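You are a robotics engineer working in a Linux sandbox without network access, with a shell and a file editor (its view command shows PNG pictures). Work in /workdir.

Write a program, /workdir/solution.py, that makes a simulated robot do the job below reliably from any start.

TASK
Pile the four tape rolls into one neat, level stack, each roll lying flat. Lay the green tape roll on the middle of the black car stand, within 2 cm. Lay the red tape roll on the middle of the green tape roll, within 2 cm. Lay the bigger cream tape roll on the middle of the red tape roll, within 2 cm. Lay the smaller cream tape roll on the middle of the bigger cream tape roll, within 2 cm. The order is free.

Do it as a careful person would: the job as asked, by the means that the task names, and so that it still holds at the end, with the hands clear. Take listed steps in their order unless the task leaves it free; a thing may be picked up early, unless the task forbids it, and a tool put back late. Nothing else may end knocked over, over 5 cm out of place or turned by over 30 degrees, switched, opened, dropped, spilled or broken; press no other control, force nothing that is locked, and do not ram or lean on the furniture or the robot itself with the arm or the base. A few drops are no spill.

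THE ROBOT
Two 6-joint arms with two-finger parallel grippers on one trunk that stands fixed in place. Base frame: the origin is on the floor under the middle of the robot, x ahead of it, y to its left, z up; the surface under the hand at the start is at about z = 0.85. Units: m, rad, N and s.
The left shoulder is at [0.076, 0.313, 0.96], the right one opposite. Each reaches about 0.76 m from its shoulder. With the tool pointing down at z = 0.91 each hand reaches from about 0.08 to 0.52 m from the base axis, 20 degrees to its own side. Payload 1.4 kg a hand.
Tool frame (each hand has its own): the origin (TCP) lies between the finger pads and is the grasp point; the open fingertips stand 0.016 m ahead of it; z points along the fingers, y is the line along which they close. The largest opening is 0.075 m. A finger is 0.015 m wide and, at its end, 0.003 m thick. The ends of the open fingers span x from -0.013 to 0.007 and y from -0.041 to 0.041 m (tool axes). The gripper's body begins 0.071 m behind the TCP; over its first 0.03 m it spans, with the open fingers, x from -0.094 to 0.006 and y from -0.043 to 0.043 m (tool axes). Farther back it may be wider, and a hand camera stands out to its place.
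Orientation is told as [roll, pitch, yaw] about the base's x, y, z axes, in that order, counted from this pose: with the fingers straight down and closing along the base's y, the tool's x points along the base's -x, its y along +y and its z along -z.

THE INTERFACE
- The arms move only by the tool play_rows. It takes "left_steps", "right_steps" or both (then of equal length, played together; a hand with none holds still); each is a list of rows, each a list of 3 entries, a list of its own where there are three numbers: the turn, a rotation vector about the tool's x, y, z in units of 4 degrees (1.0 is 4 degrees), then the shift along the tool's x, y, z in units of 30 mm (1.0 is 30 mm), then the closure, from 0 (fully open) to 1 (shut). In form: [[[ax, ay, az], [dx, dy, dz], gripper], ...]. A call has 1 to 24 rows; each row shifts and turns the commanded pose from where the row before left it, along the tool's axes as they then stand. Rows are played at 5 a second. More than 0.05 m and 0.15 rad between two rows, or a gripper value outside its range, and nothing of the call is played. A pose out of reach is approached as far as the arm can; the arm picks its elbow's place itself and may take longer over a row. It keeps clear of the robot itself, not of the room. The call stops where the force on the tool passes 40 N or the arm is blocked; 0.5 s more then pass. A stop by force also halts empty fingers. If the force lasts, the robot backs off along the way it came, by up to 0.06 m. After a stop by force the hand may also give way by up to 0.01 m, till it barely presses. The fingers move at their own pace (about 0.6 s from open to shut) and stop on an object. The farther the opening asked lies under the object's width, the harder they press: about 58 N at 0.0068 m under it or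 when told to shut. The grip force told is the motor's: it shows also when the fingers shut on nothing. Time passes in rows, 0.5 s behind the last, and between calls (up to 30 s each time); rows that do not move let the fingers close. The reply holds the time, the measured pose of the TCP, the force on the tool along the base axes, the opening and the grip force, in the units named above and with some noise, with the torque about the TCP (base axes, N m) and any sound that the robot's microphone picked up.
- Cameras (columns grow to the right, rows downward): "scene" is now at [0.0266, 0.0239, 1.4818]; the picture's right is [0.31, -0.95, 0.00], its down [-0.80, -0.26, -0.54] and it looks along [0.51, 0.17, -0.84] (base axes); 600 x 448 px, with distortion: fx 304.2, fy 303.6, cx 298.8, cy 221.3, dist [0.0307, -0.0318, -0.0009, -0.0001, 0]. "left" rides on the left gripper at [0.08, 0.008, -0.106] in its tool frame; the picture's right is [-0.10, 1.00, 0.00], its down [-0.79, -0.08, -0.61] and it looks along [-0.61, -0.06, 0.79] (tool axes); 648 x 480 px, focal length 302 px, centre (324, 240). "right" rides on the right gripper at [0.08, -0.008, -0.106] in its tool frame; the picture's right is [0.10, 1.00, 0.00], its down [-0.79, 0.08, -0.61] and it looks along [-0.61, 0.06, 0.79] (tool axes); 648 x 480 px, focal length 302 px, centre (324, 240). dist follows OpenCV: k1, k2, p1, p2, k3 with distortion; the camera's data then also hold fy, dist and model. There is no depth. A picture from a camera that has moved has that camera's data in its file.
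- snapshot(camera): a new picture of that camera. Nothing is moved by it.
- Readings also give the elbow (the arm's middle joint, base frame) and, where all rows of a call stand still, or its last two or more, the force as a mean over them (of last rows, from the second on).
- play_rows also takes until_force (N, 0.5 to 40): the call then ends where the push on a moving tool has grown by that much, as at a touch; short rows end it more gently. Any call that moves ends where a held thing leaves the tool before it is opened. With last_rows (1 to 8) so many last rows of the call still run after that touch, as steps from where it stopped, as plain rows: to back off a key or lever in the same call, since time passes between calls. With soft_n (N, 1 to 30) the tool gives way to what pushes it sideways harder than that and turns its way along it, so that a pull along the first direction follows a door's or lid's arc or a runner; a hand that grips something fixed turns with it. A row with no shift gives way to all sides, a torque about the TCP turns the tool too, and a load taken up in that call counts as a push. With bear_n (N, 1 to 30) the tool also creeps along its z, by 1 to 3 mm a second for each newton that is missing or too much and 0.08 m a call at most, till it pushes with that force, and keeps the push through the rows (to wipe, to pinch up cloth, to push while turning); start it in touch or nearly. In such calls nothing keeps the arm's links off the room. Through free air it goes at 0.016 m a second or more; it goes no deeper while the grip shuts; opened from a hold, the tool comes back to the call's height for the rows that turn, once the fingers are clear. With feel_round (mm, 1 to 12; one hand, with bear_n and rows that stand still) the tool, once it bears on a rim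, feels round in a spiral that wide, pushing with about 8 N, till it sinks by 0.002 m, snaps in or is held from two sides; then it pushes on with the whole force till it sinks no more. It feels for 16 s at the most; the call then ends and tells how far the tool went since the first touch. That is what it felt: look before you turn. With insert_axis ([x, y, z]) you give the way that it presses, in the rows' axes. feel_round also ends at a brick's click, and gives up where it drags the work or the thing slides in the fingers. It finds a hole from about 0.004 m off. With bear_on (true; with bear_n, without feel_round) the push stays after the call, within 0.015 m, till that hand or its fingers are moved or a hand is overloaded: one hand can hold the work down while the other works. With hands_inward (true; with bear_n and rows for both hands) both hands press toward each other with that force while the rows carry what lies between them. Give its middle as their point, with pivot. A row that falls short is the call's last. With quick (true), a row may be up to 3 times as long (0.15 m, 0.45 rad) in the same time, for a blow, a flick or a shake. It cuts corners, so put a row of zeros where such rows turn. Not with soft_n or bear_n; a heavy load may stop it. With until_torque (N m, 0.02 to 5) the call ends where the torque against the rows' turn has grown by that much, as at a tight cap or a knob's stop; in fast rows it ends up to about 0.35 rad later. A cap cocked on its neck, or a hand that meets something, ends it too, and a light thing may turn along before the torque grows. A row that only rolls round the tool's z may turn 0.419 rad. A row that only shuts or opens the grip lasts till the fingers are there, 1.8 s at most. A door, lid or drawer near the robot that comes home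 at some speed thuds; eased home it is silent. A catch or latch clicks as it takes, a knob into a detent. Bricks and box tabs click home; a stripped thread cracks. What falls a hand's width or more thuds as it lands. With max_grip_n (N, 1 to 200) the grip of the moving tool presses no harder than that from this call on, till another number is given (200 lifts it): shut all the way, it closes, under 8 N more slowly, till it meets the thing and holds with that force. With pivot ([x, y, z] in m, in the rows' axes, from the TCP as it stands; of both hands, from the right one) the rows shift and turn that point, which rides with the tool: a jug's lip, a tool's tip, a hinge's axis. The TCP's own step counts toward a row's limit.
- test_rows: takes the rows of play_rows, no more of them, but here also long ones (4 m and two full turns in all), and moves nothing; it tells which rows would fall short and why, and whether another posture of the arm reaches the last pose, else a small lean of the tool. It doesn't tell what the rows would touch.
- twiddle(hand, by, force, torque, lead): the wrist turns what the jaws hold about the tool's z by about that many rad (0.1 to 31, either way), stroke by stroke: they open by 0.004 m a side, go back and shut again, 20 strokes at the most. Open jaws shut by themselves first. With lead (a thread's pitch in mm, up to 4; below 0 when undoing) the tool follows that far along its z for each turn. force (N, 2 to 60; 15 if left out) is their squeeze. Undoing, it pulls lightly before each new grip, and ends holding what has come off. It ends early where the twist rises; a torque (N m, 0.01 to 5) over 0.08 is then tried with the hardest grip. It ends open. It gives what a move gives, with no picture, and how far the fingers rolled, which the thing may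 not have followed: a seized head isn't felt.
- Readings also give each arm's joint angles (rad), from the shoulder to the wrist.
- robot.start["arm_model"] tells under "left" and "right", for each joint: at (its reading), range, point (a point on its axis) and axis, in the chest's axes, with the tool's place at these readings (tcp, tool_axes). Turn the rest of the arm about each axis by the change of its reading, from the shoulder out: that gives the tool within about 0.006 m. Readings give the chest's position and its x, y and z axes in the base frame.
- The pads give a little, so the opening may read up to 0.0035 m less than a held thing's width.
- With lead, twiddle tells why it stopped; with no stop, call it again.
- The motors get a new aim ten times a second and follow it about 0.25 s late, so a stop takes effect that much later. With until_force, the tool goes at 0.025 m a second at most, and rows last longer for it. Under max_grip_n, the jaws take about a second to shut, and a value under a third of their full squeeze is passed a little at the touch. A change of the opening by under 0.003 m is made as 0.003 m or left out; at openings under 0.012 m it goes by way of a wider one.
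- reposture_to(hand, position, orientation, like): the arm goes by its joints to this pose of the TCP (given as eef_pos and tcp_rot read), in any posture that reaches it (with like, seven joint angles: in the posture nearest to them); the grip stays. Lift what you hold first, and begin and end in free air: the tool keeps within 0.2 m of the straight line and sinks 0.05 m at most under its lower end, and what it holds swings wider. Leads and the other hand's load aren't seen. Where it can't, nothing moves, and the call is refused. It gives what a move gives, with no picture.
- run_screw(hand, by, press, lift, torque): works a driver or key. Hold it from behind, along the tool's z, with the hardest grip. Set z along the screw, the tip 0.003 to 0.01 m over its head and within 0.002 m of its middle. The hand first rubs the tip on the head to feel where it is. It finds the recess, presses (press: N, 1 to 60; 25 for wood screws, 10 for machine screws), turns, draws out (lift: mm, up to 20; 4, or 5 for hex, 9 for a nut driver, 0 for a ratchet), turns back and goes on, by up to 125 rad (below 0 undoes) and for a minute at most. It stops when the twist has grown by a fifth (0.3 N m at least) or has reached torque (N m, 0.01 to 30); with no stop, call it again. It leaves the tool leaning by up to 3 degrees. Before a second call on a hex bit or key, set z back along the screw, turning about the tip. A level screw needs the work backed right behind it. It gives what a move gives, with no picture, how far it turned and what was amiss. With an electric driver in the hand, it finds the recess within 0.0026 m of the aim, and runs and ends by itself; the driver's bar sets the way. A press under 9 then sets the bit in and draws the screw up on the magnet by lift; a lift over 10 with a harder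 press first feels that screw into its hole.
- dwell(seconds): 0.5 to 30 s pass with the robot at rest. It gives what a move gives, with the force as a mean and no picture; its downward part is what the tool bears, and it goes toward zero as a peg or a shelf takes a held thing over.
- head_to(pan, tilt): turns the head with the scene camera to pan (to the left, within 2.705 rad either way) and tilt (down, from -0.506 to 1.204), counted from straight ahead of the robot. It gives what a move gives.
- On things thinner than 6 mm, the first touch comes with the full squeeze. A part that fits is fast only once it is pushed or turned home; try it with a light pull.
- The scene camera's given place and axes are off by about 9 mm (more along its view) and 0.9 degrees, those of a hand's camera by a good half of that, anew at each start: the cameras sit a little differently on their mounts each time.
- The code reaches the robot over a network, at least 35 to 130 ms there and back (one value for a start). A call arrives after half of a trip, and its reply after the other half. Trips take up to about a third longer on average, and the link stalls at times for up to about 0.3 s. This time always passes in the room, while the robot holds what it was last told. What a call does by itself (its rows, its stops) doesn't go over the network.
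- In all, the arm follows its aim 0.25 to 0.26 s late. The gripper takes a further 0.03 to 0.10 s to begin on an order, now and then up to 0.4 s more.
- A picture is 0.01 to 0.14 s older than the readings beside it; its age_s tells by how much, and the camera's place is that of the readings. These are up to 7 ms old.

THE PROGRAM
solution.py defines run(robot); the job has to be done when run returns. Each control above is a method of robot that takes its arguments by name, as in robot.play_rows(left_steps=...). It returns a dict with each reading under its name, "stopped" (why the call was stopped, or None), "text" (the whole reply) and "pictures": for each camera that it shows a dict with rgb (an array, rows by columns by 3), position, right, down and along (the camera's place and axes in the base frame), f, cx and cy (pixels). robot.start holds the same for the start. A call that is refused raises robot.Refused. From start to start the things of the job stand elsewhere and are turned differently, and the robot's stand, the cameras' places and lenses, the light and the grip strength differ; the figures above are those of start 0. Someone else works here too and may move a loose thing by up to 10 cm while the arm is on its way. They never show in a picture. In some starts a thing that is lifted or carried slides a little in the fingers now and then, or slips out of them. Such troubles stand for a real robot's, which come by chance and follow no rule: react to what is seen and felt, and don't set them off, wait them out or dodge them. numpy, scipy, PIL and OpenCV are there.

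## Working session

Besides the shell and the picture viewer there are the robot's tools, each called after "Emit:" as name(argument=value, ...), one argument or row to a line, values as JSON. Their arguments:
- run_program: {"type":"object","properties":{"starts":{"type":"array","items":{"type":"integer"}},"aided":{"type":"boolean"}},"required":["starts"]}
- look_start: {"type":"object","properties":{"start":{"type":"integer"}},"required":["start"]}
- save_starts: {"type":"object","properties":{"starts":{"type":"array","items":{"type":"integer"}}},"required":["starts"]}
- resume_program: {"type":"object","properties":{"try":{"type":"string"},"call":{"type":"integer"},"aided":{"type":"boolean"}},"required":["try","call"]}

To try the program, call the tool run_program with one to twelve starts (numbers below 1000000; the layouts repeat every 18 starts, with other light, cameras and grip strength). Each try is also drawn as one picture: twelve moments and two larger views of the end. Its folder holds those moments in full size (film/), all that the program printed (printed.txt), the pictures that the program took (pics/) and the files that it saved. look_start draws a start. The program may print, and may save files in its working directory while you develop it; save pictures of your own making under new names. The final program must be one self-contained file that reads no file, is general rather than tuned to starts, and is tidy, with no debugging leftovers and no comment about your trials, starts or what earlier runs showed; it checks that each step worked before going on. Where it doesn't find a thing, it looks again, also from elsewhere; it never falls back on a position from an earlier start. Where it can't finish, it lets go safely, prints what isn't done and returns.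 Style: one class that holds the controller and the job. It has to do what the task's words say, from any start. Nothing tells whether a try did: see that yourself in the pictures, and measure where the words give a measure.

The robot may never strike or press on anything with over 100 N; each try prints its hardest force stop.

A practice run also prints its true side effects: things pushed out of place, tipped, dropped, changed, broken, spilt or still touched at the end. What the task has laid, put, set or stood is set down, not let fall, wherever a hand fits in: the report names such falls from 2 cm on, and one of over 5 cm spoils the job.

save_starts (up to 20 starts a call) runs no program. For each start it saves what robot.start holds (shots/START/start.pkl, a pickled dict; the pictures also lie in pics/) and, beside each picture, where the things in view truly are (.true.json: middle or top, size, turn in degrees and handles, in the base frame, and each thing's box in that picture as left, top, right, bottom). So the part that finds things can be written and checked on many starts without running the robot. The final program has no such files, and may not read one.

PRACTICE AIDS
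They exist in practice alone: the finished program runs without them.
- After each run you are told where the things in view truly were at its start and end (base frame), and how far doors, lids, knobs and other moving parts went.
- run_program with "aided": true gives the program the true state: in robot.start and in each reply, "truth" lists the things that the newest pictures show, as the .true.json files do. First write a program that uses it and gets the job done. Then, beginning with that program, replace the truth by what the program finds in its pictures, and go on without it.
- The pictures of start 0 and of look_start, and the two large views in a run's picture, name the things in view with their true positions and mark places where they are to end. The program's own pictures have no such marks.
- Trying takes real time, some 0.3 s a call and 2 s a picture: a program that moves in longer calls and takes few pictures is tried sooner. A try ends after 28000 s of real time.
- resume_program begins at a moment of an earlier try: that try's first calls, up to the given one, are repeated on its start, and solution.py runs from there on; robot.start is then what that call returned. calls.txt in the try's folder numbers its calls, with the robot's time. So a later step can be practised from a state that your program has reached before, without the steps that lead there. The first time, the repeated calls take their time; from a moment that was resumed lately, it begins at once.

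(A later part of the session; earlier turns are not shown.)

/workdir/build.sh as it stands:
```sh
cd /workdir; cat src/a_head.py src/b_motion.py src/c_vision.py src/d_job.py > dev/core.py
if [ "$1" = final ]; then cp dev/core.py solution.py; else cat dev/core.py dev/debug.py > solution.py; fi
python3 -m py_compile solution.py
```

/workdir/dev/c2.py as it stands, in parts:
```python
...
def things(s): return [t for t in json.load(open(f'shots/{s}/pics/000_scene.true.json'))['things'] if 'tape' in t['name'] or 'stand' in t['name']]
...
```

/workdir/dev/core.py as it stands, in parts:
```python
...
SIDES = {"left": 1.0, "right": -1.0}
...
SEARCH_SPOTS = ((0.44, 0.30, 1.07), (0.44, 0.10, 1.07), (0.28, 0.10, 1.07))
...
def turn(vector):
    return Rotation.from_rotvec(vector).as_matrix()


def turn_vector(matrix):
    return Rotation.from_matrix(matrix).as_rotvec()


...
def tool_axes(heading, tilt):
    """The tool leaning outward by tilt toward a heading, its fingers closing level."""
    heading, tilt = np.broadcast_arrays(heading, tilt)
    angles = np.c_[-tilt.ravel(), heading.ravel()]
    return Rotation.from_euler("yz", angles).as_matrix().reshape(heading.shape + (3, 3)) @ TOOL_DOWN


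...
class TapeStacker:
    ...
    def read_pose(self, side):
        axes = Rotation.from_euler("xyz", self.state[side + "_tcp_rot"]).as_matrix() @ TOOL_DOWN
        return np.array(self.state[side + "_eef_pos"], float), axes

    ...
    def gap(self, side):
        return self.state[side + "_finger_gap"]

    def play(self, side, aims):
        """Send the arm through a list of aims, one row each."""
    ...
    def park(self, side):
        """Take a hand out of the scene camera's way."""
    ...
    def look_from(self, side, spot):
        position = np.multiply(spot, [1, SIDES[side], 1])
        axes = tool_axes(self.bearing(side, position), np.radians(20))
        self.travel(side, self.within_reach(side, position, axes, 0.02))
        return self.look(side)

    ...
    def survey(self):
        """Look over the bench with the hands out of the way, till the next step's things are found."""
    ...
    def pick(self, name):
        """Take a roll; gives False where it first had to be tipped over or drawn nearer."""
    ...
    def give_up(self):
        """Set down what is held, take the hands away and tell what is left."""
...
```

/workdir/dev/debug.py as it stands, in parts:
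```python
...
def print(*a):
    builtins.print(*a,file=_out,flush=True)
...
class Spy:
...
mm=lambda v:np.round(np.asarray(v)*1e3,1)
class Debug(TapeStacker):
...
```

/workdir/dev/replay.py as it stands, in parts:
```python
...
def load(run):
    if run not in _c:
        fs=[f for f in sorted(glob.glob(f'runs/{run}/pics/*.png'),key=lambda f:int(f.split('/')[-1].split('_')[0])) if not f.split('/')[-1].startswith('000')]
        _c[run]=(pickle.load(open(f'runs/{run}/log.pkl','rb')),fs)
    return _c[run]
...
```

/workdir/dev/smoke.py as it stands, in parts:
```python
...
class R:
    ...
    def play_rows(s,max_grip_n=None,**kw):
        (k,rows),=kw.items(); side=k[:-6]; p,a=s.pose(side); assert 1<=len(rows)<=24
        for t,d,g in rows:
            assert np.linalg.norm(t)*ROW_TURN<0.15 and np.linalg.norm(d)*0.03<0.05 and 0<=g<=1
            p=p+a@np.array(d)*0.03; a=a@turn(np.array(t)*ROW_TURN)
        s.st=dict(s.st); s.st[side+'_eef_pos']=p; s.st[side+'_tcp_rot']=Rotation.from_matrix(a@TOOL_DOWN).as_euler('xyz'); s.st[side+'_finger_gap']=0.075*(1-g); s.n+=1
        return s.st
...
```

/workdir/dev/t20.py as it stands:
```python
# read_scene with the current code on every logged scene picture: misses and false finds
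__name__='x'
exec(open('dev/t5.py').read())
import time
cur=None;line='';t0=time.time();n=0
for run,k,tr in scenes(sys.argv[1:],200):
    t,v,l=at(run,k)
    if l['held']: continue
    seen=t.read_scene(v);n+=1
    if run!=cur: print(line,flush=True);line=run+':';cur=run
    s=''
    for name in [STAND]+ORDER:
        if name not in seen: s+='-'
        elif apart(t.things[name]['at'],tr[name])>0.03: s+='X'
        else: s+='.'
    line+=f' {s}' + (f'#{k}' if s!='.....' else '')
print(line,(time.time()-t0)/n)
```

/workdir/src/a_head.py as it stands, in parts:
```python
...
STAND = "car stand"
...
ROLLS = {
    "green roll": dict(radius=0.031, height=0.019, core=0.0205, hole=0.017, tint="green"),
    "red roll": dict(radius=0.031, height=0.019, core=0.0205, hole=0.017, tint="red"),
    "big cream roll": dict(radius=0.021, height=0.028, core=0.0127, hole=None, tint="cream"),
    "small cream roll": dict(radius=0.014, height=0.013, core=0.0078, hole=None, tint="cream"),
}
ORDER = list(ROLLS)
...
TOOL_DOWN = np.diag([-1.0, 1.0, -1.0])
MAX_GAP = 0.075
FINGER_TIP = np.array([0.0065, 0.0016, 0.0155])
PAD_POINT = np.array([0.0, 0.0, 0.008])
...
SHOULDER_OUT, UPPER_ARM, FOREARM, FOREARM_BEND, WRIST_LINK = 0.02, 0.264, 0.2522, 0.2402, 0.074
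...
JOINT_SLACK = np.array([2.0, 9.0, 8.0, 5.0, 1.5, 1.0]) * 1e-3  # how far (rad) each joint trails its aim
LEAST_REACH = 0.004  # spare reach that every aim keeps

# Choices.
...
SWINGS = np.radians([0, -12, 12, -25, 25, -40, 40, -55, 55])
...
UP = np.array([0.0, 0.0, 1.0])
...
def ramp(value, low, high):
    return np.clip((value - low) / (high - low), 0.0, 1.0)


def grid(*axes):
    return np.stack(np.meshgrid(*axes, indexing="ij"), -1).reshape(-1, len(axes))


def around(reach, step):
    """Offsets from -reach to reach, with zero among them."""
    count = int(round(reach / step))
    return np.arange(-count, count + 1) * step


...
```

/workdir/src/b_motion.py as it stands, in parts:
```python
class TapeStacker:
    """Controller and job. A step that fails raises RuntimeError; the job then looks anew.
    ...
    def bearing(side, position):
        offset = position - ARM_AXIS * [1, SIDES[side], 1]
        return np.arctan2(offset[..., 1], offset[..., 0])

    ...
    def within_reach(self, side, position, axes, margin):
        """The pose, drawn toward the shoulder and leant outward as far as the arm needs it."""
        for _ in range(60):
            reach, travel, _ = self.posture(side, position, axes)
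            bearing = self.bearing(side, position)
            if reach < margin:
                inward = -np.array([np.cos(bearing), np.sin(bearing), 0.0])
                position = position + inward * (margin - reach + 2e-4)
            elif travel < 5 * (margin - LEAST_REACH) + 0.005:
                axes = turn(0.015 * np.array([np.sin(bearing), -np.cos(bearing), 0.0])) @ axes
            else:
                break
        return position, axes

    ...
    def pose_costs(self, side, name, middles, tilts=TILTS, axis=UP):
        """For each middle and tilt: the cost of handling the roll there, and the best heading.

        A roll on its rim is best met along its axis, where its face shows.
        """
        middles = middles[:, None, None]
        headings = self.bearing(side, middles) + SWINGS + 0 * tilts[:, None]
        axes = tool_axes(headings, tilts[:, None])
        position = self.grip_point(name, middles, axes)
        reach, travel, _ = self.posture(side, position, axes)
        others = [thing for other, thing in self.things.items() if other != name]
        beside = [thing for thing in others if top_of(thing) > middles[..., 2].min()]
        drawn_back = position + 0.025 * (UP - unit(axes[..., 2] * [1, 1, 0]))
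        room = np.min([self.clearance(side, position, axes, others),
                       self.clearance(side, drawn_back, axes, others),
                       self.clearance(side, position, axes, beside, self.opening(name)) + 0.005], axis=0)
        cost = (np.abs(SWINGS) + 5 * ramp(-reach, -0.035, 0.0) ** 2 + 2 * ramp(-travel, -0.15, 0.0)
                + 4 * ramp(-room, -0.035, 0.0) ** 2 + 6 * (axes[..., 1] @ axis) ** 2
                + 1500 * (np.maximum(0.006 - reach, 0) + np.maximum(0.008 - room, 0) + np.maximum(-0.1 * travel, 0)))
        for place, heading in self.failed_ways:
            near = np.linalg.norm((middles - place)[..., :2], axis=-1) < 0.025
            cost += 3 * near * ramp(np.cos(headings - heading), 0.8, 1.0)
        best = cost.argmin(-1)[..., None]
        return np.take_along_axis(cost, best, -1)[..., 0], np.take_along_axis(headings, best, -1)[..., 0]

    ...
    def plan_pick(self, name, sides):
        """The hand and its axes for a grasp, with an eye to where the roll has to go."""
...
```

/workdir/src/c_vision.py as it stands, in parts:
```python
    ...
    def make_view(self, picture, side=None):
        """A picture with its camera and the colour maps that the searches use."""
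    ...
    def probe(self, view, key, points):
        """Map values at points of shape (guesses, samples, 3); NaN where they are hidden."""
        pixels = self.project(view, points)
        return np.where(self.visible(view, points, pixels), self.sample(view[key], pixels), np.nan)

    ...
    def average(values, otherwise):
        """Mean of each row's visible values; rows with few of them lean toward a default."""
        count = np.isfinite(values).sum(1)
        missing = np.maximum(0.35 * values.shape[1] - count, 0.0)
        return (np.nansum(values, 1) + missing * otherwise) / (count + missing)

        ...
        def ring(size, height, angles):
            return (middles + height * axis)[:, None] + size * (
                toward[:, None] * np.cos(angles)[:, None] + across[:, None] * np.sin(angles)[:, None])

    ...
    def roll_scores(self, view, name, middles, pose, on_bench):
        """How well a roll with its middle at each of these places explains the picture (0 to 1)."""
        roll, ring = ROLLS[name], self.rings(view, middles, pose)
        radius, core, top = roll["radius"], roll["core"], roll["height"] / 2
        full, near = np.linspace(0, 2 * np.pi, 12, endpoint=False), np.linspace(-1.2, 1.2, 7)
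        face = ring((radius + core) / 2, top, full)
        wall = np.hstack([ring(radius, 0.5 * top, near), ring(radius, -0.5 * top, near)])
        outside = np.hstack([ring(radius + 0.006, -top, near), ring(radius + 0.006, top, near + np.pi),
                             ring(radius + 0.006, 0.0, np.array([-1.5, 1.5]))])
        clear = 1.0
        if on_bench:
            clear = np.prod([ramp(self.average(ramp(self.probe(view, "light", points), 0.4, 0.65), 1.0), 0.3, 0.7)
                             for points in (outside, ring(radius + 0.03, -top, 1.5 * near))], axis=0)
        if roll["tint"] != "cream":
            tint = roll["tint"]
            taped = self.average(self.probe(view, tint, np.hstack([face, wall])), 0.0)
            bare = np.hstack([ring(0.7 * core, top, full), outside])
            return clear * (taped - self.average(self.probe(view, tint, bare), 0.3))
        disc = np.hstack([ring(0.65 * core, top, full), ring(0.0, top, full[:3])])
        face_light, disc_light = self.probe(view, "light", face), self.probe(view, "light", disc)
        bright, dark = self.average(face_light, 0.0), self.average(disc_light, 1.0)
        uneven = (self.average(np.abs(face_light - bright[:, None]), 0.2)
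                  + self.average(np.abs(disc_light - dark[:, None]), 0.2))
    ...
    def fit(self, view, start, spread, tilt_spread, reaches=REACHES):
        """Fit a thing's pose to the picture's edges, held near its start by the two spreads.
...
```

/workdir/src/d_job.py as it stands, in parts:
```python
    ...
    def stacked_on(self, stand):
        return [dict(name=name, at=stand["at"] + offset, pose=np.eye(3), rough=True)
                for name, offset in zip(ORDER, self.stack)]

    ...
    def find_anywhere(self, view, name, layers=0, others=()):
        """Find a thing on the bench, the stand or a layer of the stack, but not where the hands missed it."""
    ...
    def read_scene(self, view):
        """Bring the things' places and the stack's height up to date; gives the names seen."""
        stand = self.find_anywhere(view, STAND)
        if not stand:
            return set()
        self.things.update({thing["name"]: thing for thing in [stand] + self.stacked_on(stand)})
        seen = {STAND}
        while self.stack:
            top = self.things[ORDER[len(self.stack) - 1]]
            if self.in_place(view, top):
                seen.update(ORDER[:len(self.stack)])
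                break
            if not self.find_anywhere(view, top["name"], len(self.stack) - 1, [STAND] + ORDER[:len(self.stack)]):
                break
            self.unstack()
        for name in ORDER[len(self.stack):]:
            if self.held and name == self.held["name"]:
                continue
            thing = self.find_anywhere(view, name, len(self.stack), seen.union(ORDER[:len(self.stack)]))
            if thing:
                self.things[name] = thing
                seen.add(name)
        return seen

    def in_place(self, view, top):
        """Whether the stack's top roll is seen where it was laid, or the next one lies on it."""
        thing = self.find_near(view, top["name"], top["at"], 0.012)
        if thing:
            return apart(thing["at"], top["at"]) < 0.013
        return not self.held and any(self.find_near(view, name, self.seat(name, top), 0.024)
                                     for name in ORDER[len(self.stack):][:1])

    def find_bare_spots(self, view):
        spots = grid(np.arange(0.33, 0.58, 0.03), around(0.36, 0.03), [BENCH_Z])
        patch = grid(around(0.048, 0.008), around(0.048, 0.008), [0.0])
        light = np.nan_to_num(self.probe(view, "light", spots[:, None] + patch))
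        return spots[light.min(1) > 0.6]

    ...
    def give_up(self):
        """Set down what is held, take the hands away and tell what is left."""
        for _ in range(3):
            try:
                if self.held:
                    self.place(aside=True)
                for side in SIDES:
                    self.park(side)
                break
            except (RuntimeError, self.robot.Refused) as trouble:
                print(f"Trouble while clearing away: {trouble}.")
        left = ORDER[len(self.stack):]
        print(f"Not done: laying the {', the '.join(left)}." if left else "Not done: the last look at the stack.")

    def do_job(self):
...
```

```bash
cd /workdir && cat > dev/t21.py <<'E'
import sys,pickle,copy,types
import numpy as np
def mod(d):
    m=types.ModuleType('m'); exec(''.join(open(f'{d}/{f}.py').read() for f in ('a_head','b_motion','c_vision','d_job')),m.__dict__); return m
A,B=mod('src_v3'),mod('src')
class R:
    def __init__(s,n): s.start=pickle.load(open(f'shots/{n}/start.pkl','rb'))
for n in range(18):
    b=B.TapeStacker(R(n)); v=b.make_view(b.state['pictures']['scene']); seen=b.read_scene(v); b.bare_spots=b.find_bare_spots(v)
    a=A.TapeStacker(R(n)); a.bare_spots=b.bare_spots; base=copy.deepcopy(b.things); line=f'{n:2d}'
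    if len(seen)<5: print(n,'seen',seen)
    for i,name in enumerate(B.ORDER):
        if name not in seen or B.STAND not in seen: continue
        for m,t in ((A,a),(B,b)):
            t.things=copy.deepcopy(base); t.stack=[]; z=0
            for k in m.ORDER[:i]: t.stack.append(m.UP*(z+m.ROLLS[k]['height']/2)); z+=m.ROLLS[k]['height']
            t.things.update({x['name']:x for x in t.stacked_on(t.things[m.STAND])})
            side,ax=t.plan_pick(name,m.SIDES)
            line+=f" {side[0]}{np.degrees(np.arccos(-ax[2,2])):.0f}/{np.degrees(np.arctan2(ax[1,2],ax[0,2])-t.bearing(side,t.things[name]['at'])):+.0f}"
        line+=' |'
    print(line)
E
python3 dev/t21.py; cat dev/exp5.py; sed -n 1,60p tools_list.py | head -30
```

```text
 0 l18/+0 l18/+0 | l24/-0 l24/-0 | l33/-12 l33/-12 | r33/-0 r33/-0 |
 1 r24/+0 r24/+0 | l29/-0 l29/-0 | l37/+0 l37/+0 | r37/+25 r37/+25 |
 2 l18/+0 l18/+0 | l24/+0 l24/+0 | r46/+12 r43/+0 | r33/+0 r33/+0 |
 3 l12/-0 l12/-0 | l18/+0 l18/+0 | l33/-12 l33/-12 | r43/+0 r43/+0 |
4 seen {'green roll', 'big cream roll', 'small cream roll', 'car stand'}
 4 l24/-0 l24/-0 | l52/+0 l52/+0 | r50/+0 r50/+0 |
5 seen {'green roll', 'red roll', 'big cream roll', 'car stand'}
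 5 r12/+0 r12/-12 | l37/+0 l37/+0 | r43/+0 r40/+0 |
6 seen set()
 6
7 seen {'green roll', 'big cream roll', 'small cream roll', 'car stand'}
 7 l33/+0 l33/+0 | l48/-0 l48/-0 | r46/+12 r46/+12 |
 8 l12/+0 l12/+0 | l12/+0 l12/+0 | l33/-0 l33/-0 | l24/+0 l24/+0 |
 9 r18/+0 r18/+0 | l29/+0 l29/+0 | r46/+0 r43/+0 | l40/+0 l40/+0 |
10 r12/+0 r12/+0 | l46/+0 l46/+0 | r37/-12 r37/-12 | r40/+25 r40/+25 |
11 seen set()
11
12 l29/-0 l29/-0 | l33/+0 l33/+0 | l33/+0 l33/+0 | r43/+25 r43/+25 |
13 l12/+0 l12/+0 | l12/-0 l12/-0 | l40/+0 l40/+0 | r24/+0 r24/+0 |
14 seen {'green roll', 'big cream roll', 'small cream roll', 'car stand'}
14 l33/+0 l29/+0 | l43/+0 l43/+0 | r52/+0 r52/+0 |
15 seen {'green roll', 'big cream roll', 'small cream roll', 'car stand'}
15 l24/+0 l24/+0 | l46/+0 l46/+0 | r48/+0 r48/+0 |
16 l18/+0 l18/+0 | l18/+0 l18/+0 | l29/+0 l29/+0 | l40/-0 l40/-0 |
17 l18/+0 l18/+0 | l24/-0 l24/-0 | l48/+0 l48/+0 | r52/+0 r52/+0 |

# ---------------- rolls stood on their rims
class Abort(Exception): pass
class Exp(Debug):
    fails=0;force=False
    def tilt_costs(s,tilts): return 30*np.abs(tilts-0.84) if s.force else Debug.tilt_costs(tilts)
    def search_with_hands(s,name):
        print('  !! hand search',name)
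        try: return super().search_with_hands(name)
        except RuntimeError:
            s.fails+=1; raise Abort()
    def stand_up(s,name,rng):
        s.survey()
        s.force=True; support=s.support_of; s.support_of=lambda n:s.things[STAND]
        try:
            if not s.pick(name): return
            side=s.held['side']; R=ROLLS[name]['radius']; best=[]
            for spot in s.free_spots(name):
                for sw in np.radians([-125,-110,-90,90,110,125]):
                    m=np.r_[spot[:2],BENCH_Z+R+0.002]; n=s.held['pose'][:,2]; hd=s.bearing(side,m)+sw
                    axes=tool_axes(hd,np.arctan2(-n[0],-n[2])-np.pi/2); p=m-axes@s.held['at']
                    re,tr,_=s.posture(side,p,axes); tr2=s.posture(side,p+0.05*UP,axes)[1]
                    room=s.clearance(side,p+0.03*UP,axes,[t for k,t in s.things.items() if k!=name],0.075)
                    if re>0.02 and min(tr,tr2)>0.04 and room>0.02 and spot[0]>0.35: best.append((rng.random(),p,axes))
            print('  options',len(best))
            if not best: s.place(aside=True); return
            _,p,axes=max(best,key=lambda b:b[0])
            p=p+UP*(s.things[name]['at'][2]-BENCH_Z-ROLLS[name]['height']/2+0.001)
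            s.move(side,s.hover(side,*s.pose(side),0.10),(p+0.13*UP,tool_axes(s.bearing(side,p),0.2)),(p+0.06*UP,axes),step=0.03)
            s.move(side,(p+0.012*UP,axes),step=0.015); s.nudge(side,p,axes,rounds=2)
            s.held=None; s.things.pop(name); s.set_gap(side,s.opening(name)); s.withdraw(side,0.06)
            s.move(side,(s.pose(side)[0]+0.05*UP,tool_axes(s.bearing(side,p),0.2)))
            s.things[name]=dict(name=name,at=np.r_[p[:2],BENCH_Z+R],pose=turn(axes[:,1]*np.pi/2)); s.fallen.add(name); print('  !! stood',name,p)
        finally: s.force=False; s.support_of=support
    def survey0(s):
        for side in SIDES: s.park(side)
        s.robot.head_to(pan=0.0,tilt=0.92); s.state=s.robot.dwell(seconds=0.5)
        v=s.look('scene'); s.bare_spots=s.find_bare_spots(v); s.read_scene(v)
MAX_ROUNDS=14
def run(robot):
    d=Exp(Spy(robot)); rng=np.random.default_rng(int(abs(robot.start['left_eef_pos'][0]*1e4+robot.start['left_force'][0]*77)))
    try:
        d.survey=d.survey0
        for name in ORDER:
            try: d.stand_up(name,rng)
            except RuntimeError as e: print('Trouble',e)
        d.survey(); del d.survey
        for side in SIDES:
            for spot in SEARCH_SPOTS: d.look_from(side,spot)
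            d.park(side)
        print('  !! job begins'); d.things={}
        d.do_job()
    except Abort: print('Not done: aborted')
    except Exception: print(traceback.format_exc()); raise
    finally: pickle.dump(d.log,open('log.pkl','wb')); pickle.dump(d.plays,open('plays.pkl','wb'))
import json,pickle,glob,sys
import numpy as np
for s in sorted(int(p.split('/')[1]) for p in glob.glob('shots/*')):
    d=pickle.load(open(f'shots/{s}/start.pkl','rb'))
    T={}
    for c in ['scene','left','right']:
        for t in json.load(open(f'shots/{s}/pics/000_{c}.true.json'))['things']:
            if 'tape' in t['name'] or 'stand' in t['name']:
                T[(t['name'],tuple(t['centre']))]=t
    print(s,'head',d['head pan, tilt'],'L',d['left_eef_pos'],'R',d['right_eef_pos'],'chest',d['chest position'],d['scene' if 0 else 'pictures']['scene']['position'])
    for k,t in sorted(T.items()): print('    ',t['name'],t['centre'],t['size'],t['yaw'],t['tilt'],t['foot_top_z'])
```

```bash
cd /workdir && cat > dev/exp6.py <<'E'

# ---------------- out of reach, and giving up
def run(robot):
    d=Debug(Spy(robot))
    try:
        d.survey()
        for side in SIDES:
            sg=SIDES[side]
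            for goal,tilt,hd in (((0.70,0.30*sg,1.03),0.4,0),((0.45,0.25*sg,1.25),0.0,0),((0.35,0.3*sg,1.05),0.3,2.4)):
                d.look_from(side,SEARCH_SPOTS[0])
                p,a=d.hands[side]['aim']; tw=turn_vector(a.T@tool_axes(hd,tilt)); goal=np.array(goal)
                try: d.play(side,[(p+s*(goal-p),a@turn(s*tw)) for s in np.linspace(0,1,23)[1:]])
                except (RuntimeError,robot.Refused) as e: print('trouble',e)
                def err(tag):
                    (p,a),(q,b)=d.hands[side]['aim'],d.read_pose(side)
                    print(side,tag,q,'read-aim',mm(q-p),np.degrees(turn_vector(b@a.T)).round(1),d.state['time'],d.gap(side))
                err('after reset')
                d.look_from(side,SEARCH_SPOTS[0]); err('back')
            d.park(side)
        d.pick(ORDER[0])
        d.give_up()
    except Exception: print(traceback.format_exc()); raise
    finally: pickle.dump(d.log,open('log.pkl','wb')); pickle.dump(d.plays,open('plays.pkl','wb'))
E
sh build.sh && cat dev/core.py dev/debug.py dev/exp6.py > solution.py && python3 -m py_compile solution.py
```

```text
(no output)
```

Emit:
run_program(
  starts=[0],
  aided=true,
)

```text
start 0: the program ran to its end; ended at 107 s after 73 calls; force stops 0; side effects: none; picture: runs/018_start0/film.png
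truly, at the start (base frame, m): insulating tape middle [0.419, 0.176, 0.859], turned 130.0 degrees; car stand middle [0.474, -0.004, 0.876], turned 24.0 degrees; insulating tape middle [0.534, 0.21, 0.859], turned -52.0 degrees; masking tape roll middle [0.599, 0.036, 0.864], turned 51.0 degrees; lining tape roll middle [0.621, -0.097, 0.856], turned 148.0 degrees; front left wheel middle [0.737, -0.302, 0.88], turned to -0.0 degrees (shut 0.0, open 360.0); suspension arm middle [0.764, -0.278, 0.874], turned to -0.0 degrees (shut 0.0, open 7.0); servo lead middle [0.771, -0.363, 0.861], turned to -0.0 degrees (shut 0.0, open 50.0); suspension arm middle [0.805, -0.229, 0.874], turned to -0.0 degrees (shut 0.0, open 7.0); spare wheel middle [0.615, 0.585, 0.863], turned -50.0 degrees; steering knuckle middle [0.818, -0.203, 0.881], turned to 0.0 degrees (shut 0.0, open 16.0); front right wheel middle [0.823, -0.198, 0.88], turned to 0.0 degrees (shut 0.0, open 360.0); used cable tie middle [0.631, 0.414, 0.852], turned -70.0 degrees; spare wheel middle [0.6, 0.675, 0.863], turned -90.0 degrees; spare shock absorber middle [0.654, 0.488, 0.856], turned -78.0 degrees
truly, at the end (base frame, m): insulating tape middle [0.363, -0.12, 0.859], turned 95.0 degrees; car stand middle [0.474, -0.004, 0.876], turned 24.0 degrees; insulating tape middle [0.534, 0.21, 0.859], turned -52.0 degrees; masking tape roll middle [0.599, 0.036, 0.864], turned 51.0 degrees; lining tape roll middle [0.621, -0.097, 0.856], turned 148.0 degrees; spare wheel middle [0.615, 0.585, 0.863], turned -50.0 degrees; spare shock absorber middle [0.654, 0.488, 0.856], turned -78.0 degrees; used cable tie middle [0.661, 0.402, 0.852], turned -20.0 degrees; spare wheel middle [0.6, 0.675, 0.863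], turned -90.0 degrees
truly, parts that move: front left wheel turns from 0 (shut) to 360 (open) degrees: -0 at the start, -0 to -0 on the way, -0 at the end; suspension arm turns from 0 (shut) to 7 (open) degrees: -0 at the start, -0 to -0 on the way, -0 at the end; servo lead turns from 0 (shut) to 50 (open) degrees: -0 at the start, -0 to -0 on the way, -0 at the end; suspension arm turns from 0 (shut) to 7 (open) degrees: -0 at the start, -0 to -0 on the way, -0 at the end; steering knuckle turns from 0 (shut) to 16 (open) degrees: 0 at the start, 0 to 0 on the way, 0 at the end; front right wheel turns from 0 (shut) to 360 (open) degrees: 0 at the start, 0 to 0 on the way, 0 at the end; servo lead turns from 0 (shut) to 50 (open) degrees: 0 at the start, 0 to 0 on the way, 0 at the end; servo lead turns from 0 (shut) to 50 (open) degrees: -0 at the start, -0 to -0 on the way, -0 at the end
```

```bash
cd /workdir && cut -c1-260 runs/018_start0/out.txt | grep -v "^ #\|nudge" | head -90
```

```text
    scene 0 car s [0.462 0.011 0.902] 1.00/1.00 | green [0.409 0.191 0.859] 0.85/0.98 | red r [0.523 0.225 0.859] 0.74/0.97 | big c [0.586 0.052 0.864] 0.89/0.97 | small [ 0.606 -0.08   0.856] 0.60/0.82
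   !! 9 left hand out of reach, approached as far as the arm can: row 7 (row 7: joint 4 at its end (1 is at the shoulder); short by 0.014 m and 0.0 rad)
left after reset [0.4955 0.3014 1.0604] read-aim [ 1.2  0.8 -5.4] [0.1 0.8 0.2] 16.2 0.075
left back [0.4412 0.3006 1.0672] read-aim [ 1.2  0.6 -2.8] [-0.   0.6  0.2] 19.2 0.075
   !! 15 left hand out of reach, approached as far as the arm can: row 3 (row 3: joint 4 at its end (1 is at the shoulder); short by 0.01 m and 0.017 rad)
left after reset [0.4403 0.2962 1.0877] read-aim [ 1.  -0.1 -3.7] [-0.   0.8 -0. ] 22.5 0.075
left back [0.4399 0.2979 1.0662] read-aim [-0.1 -2.1 -3.8] [-0.1  0.7  0.1] 23.9 0.075
   !! 21 left hand out of reach, approached as far as the arm can: row 11 (row 11: joint 4 at its end (1 is at the shoulder); short by 0.002 m and 0.052 rad)
left after reset [0.3988 0.2996 1.0607] read-aim [ 1.6  0.2 -1.2] [-0.1  0.6  0.1] 28.8 0.075
left back [0.4387 0.2998 1.0712] read-aim [-1.3 -0.2  1.2] [ 0.3 -0.4  0.4] 32.4 0.075
   !! 28 right hand out of reach, approached as far as the arm can: row 6 (row 6: joint 4 at its end (1 is at the shoulder); short by 0.005 m and 0.0 rad)
right after reset [ 0.4925 -0.3008  1.0625] read-aim [ 0.4 -0.4 -4.7] [-0.1  1.  -0.1] 40.6 0.075
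right back [ 0.4402 -0.3002  1.0671] read-aim [ 0.2 -0.2 -2.9] [ 0.   0.4 -0.3] 43.2 0.075
   !! 34 right hand out of reach, approached as far as the arm can: row 3 (row 3: joint 4 at its end (1 is at the shoulder); short by 0.011 m and 0.017 rad)
right after reset [ 0.4412 -0.2977  1.0874] read-aim [ 0.4 -0.6 -3.8] [ 0.1  0.7 -0. ] 46.7 0.075
right back [ 0.4389 -0.2993  1.0684] read-aim [-1.1  0.7 -1.6] [-0.   0.6  0. ] 48.2 0.075
   !! 40 right hand out of reach, approached as far as the arm can: row 11 (row 11: joint 4 at its end (1 is at the shoulder); short by 0.002 m and 0.052 rad)
right after reset [ 0.4001 -0.2985  1.0598] read-aim [-0.1  0.4 -2. ] [-0.   0.7  0.1] 53.1 0.075
right back [ 0.4397 -0.3001  1.0707] read-aim [-0.3 -0.1  0.7] [ 0.1 -0.2  0.2] 56.7 0.075
  plan green roll left tilt 18 swing -0
  gap 0.075 -> 0.075 0.0
    green roll: [0.4195 0.1752 0.8568] d [ 10.7 -15.6  -2.7] sl 0 sup 0.95 shown 1.00 sc 0.97 lean [-1.4  0.6  0.4] mount [ 4.1  3.2 -2.9]
  plan green roll left tilt 24 swing 0
    green roll: [0.4197 0.1749 0.8579] d [ 0.2 -0.3  1.1] sl 0 sup 0.93 shown 1.00 sc 0.97 lean [-1.5  0.6  0.5] 
    green roll: [0.4202 0.1758 0.8587] d [0.5 0.9 0.8] sl 0 sup 0.92 shown 1.00 sc 0.97 lean [-1.6  0.4  0.6] 
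  gap 0.0 -> 0.0612 16.5
    held [0.4165 0.1764 0.8908] in tool [ 2.3 -0.  12.3] n [-0.408  0.002 -0.913] tilt 1.0 sup 0.90
  place (array([ 0.36  , -0.12  ,  0.8595]), np.float64(-0.9505468408120752))
  gap 0.075 -> 0.075 0.0
Not done: laying the green roll, the red roll, the big cream roll, the small cream roll.
```

```bash
cd /workdir && cp -r src src_v4 && awk 'length>112{print FILENAME":"FNR": "length": "$0}' src/*.py; python3 -m pyflakes dev/core.py 2>&1 | head; python3 -m flake8 --version; grep -n "^[A-Z_, ]* = " dev/core.py | sed 's/ = .*//' | tr ',' '\n' | sed 's/^[0-9]*://; s/ //g' | while read c; do n=$(grep -c "\b$c\b" dev/core.py); [ $n -lt 2 ] && echo unused $c; done; grep -o "def [a-z_]*" dev/core.py | cut -c5- | while read c; do n=$(grep -c "\b$c\b" dev/core.py); [ $n -lt 2 ] && echo unused $c; done
```

```text
src/b_motion.py:57: 117:                 self.state = self.robot.play_rows(**{side + "_steps": [[[0.0] * 3, [0.0] * 3, hand["closure"]]] * 8})
src/b_motion.py:194: 113:         bend = np.arccos(np.clip((span ** 2 - UPPER_ARM ** 2 - FOREARM ** 2) / (2 * UPPER_ARM * FOREARM), -1, 1))
src/b_motion.py:218: 118:         return self.within_reach(side, position + height * UP, axes, min(LEAST_REACH + 0.1 * max(height, 0.0), 0.012))
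src/b_motion.py:286: 117:                 + 1500 * (np.maximum(0.006 - reach, 0) + np.maximum(0.008 - room, 0) + np.maximum(-0.1 * travel, 0)))
src/c_vision.py:175: 114:             clear = np.prod([ramp(self.average(ramp(self.probe(view, "light", points), 0.4, 0.65), 1.0), 0.3, 0.7)
src/c_vision.py:246: 113:             return (self.probe(view, "light", ring(0.4 * roll["core"], roll["height"] / 2, cross)) < 0.82).any(1)
src/d_job.py:122: 113:             if not self.find_anywhere(view, top["name"], len(self.stack) - 1, [STAND] + ORDER[:len(self.stack)]):
src/d_job.py:209: 117:             starts = [dict(start, at=start["at"] + tool @ [x, 0.0, z], pose=turn(tool[:, 1] * angle) @ start["pose"])
src/d_job.py:210: 116:                       for x, z, angle in grid(around(0.006, 0.006), [-0.004, 0.0, 0.005, 0.01], around(0.25, 0.25))]
src/d_job.py:211: 117:             slid = max((self.fit(view, guess, 0.005, 0.1) for guess in starts), key=lambda fitted: fitted["support"])
src/d_job.py:448: 114:         print(f"Not done: laying the {', the '.join(left)}." if left else "Not done: the last look at the stack.")
python3.13: No module named pyflakes
unused __init__
unused run
python3.13: No module named flake8
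```

```bash
cd /workdir && python3 - <<'E'
def sub(f,a,b):
    s=open(f).read(); assert s.count(a)==1,(f,a,s.count(a)); open(f,'w').write(s.replace(a,b))
f='src/b_motion.py'
sub(f,'''                self.state = self.robot.play_rows(**{side + "_steps": [[[0.0] * 3, [0.0] * 3, hand["closure"]]] * 8})
''','''                still = [[0.0] * 3, [0.0] * 3, hand["closure"]]
                self.state = self.robot.play_rows(**{side + "_steps": [still] * 8})
''')
sub(f,'''        bend = np.arccos(np.clip((span ** 2 - UPPER_ARM ** 2 - FOREARM ** 2) / (2 * UPPER_ARM * FOREARM), -1, 1))
''','''        cosine = (span ** 2 - UPPER_ARM ** 2 - FOREARM ** 2) / (2 * UPPER_ARM * FOREARM)
        bend = np.arccos(np.clip(cosine, -1, 1))
''')
sub(f,'''        """The pose, drawn toward the shoulder and leant outward as far as the arm needs it."""
        for _ in range(60):
''','''        """The pose, drawn toward the shoulder and leant outward till the arm has this much spare reach.

        The spare joint travel that it keeps grows with the margin.
        """
        least_travel = LEAST_TRAVEL + (margin - LEAST_REACH) / HAND_LENGTH
        for _ in range(60):
''')
sub(f,'elif travel < 5 * (margin - LEAST_REACH) + 0.005:','elif travel < least_travel:')
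sub(f,'''        return self.within_reach(side, position + height * UP, axes, min(LEAST_REACH + 0.1 * max(height, 0.0), 0.012))
''','''        """A pose above another one. The higher it is, the more spare reach it keeps."""
        margin = min(LEAST_REACH + 0.1 * max(height, 0.0), 0.012)
        return self.within_reach(side, position + height * UP, axes, margin)
''')
sub(f,'''        cost = (np.abs(SWINGS) + 5 * ramp(-reach, -0.035, 0.0) ** 2 + 2 * ramp(-travel, -0.15, 0.0)
                + 4 * ramp(-room, -0.035, 0.0) ** 2 + 6 * (axes[..., 1] @ axis) ** 2
                + 1500 * (np.maximum(0.006 - reach, 0) + np.maximum(0.008 - room, 0) + np.maximum(-0.1 * travel, 0)))
''','''        lacking = np.maximum([0.006 - reach, 0.008 - room, -0.1 * travel], 0.0).sum(0)
        cost = (np.abs(SWINGS) + 5 * ramp(-reach, -0.035, 0.0) ** 2 + 2 * ramp(-travel, -0.15, 0.0)
                + 4 * ramp(-room, -0.035, 0.0) ** 2 + 6 * (axes[..., 1] @ axis) ** 2 + 1500 * lacking)
''')
f='src/a_head.py'
sub(f,'''LEAST_REACH = 0.004  # spare reach that every aim keeps
''','''LEAST_REACH, LEAST_TRAVEL = 0.004, 0.005  # spare reach (m) and joint travel (rad) that every aim keeps
''')
sub(f,'''MAX_GAP = 0.075
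''','''MAX_GAP, HAND_LENGTH = 0.075, 0.2
''')
f='src/c_vision.py'
sub(f,'''        clear = 1.0
        if on_bench:
            clear = np.prod([ramp(self.average(ramp(self.probe(view, "light", points), 0.4, 0.65), 1.0), 0.3, 0.7)
                             for points in (outside, ring(radius + 0.03, -top, 1.5 * near))], axis=0)
''','''        clear = 1.0
        if on_bench:
            for points in (outside, ring(radius + 0.03, -top, 1.5 * near)):
                bench = ramp(self.probe(view, "light", points), 0.4, 0.65)
                clear = clear * ramp(self.average(bench, 1.0), 0.3, 0.7)
''')
sub(f,'''            return (self.probe(view, "light", ring(0.4 * roll["core"], roll["height"] / 2, cross)) < 0.82).any(1)
''','''            core = ring(0.4 * roll["core"], roll["height"] / 2, cross)
            return (self.probe(view, "light", core) < 0.82).any(1)
''')
f='src/d_job.py'
sub(f,'''            top = self.things[ORDER[len(self.stack) - 1]]
            if self.in_place(view, top):
                seen.update(ORDER[:len(self.stack)])
                break
            if not self.find_anywhere(view, top["name"], len(self.stack) - 1, [STAND] + ORDER[:len(self.stack)]):
                break
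''','''            laid = ORDER[:len(self.stack)]
            if self.in_place(view, self.things[laid[-1]]):
                seen.update(laid)
                break
            if not self.find_anywhere(view, laid[-1], len(laid) - 1, [STAND] + laid):
                break
''')
sub(f,'''        self.things.update({thing["name"]: thing for thing in [stand] + self.stacked_on(stand)})
        seen = {STAND}
''','''        self.note(stand)
        seen = {STAND}
''')
sub(f,'''            if thing:
                self.things[name] = thing
                seen.add(name)
        return seen
''','''            if thing:
                self.note(thing)
                seen.add(name)
        return seen

    def note(self, thing):
        """Keep a thing's place; the stand takes the stack along."""
        riding = self.stacked_on(thing) if thing["name"] == STAND else []
        self.things.update({each["name"]: each for each in [thing] + riding})
''')
sub(f,'''                    self.things[name] = thing
                    self.lost.discard(name)
''','''                    self.note(thing)
                    self.lost.discard(name)
''')
sub(f,'''            starts = [dict(start, at=start["at"] + tool @ [x, 0.0, z], pose=turn(tool[:, 1] * angle) @ start["pose"])
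                      for x, z, angle in grid(around(0.006, 0.006), [-0.004, 0.0, 0.005, 0.01], around(0.25, 0.25))]
            slid = max((self.fit(view, guess, 0.005, 0.1) for guess in starts), key=lambda fitted: fitted["support"])
''','''            slides = grid(around(0.006, 0.006), [-0.004, 0.0, 0.005, 0.01], around(0.25, 0.25))
            fits = [self.fit(view, dict(start, at=start["at"] + tool @ [x, 0.0, z],
                                        pose=turn(tool[:, 1] * angle) @ start["pose"]), 0.005, 0.1)
                    for x, z, angle in slides]
            slid = max(fits, key=lambda fitted: fitted["support"])
''')
sub(f,'''        left = ORDER[len(self.stack):]
        print(f"Not done: laying the {', the '.join(left)}." if left else "Not done: the last look at the stack.")
''','''        left = [f"laying the {name}" for name in ORDER[len(self.stack):]]
        print(f"Not done: {', '.join(left) or 'the last look at the stack'}.")
''')
E
sh build.sh && python3 dev/smoke.py 14 && awk 'length>112{print FILENAME":"FNR": "length": "$0}' src/*.py; python3 dev/t21.py | head -5; timeout 200 python3 dev/t20.py 016
```

```text
Looking again: the fingers don't get round the green roll.
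Looking again: the green roll is not where it was.
Looking again: the fingers don't get round the green roll.
Looking again: the fingers don't get round the green roll.
Not done: laying the green roll, laying the red roll, laying the big cream roll, laying the small cream roll.
calls 94
 0 l18/+0 l18/+0 | l24/-0 l24/-0 | l33/-12 l33/-12 | r33/-0 r33/-0 |
 1 r24/+0 r24/+0 | l29/-0 l29/-0 | l37/+0 l37/+0 | r37/+25 r37/+25 |
 2 l18/+0 l18/+0 | l24/+0 l24/+0 | r46/+12 r43/+0 | r33/+0 r33/+0 |
 3 l12/-0 l12/-0 | l18/+0 l18/+0 | l33/-12 l33/-12 | r43/+0 r43/+0 |
4 seen {'small cream roll', 'big cream roll', 'car stand', 'green roll'}

016_start36: ..... ..... ..... ..... ..... ..... ..... ..... ..... .....
016_start37: ..... ..... ..... ..... ..... ..... ..... ..... ..... ..... .....
016_start38: ..... ..... ..... ..... ..... ..... ..... ..... ..... .....
016_start39: ..... ..... ..... ..... ..... ..... ..... ..... ..... ..... 1.5240412339931582
```

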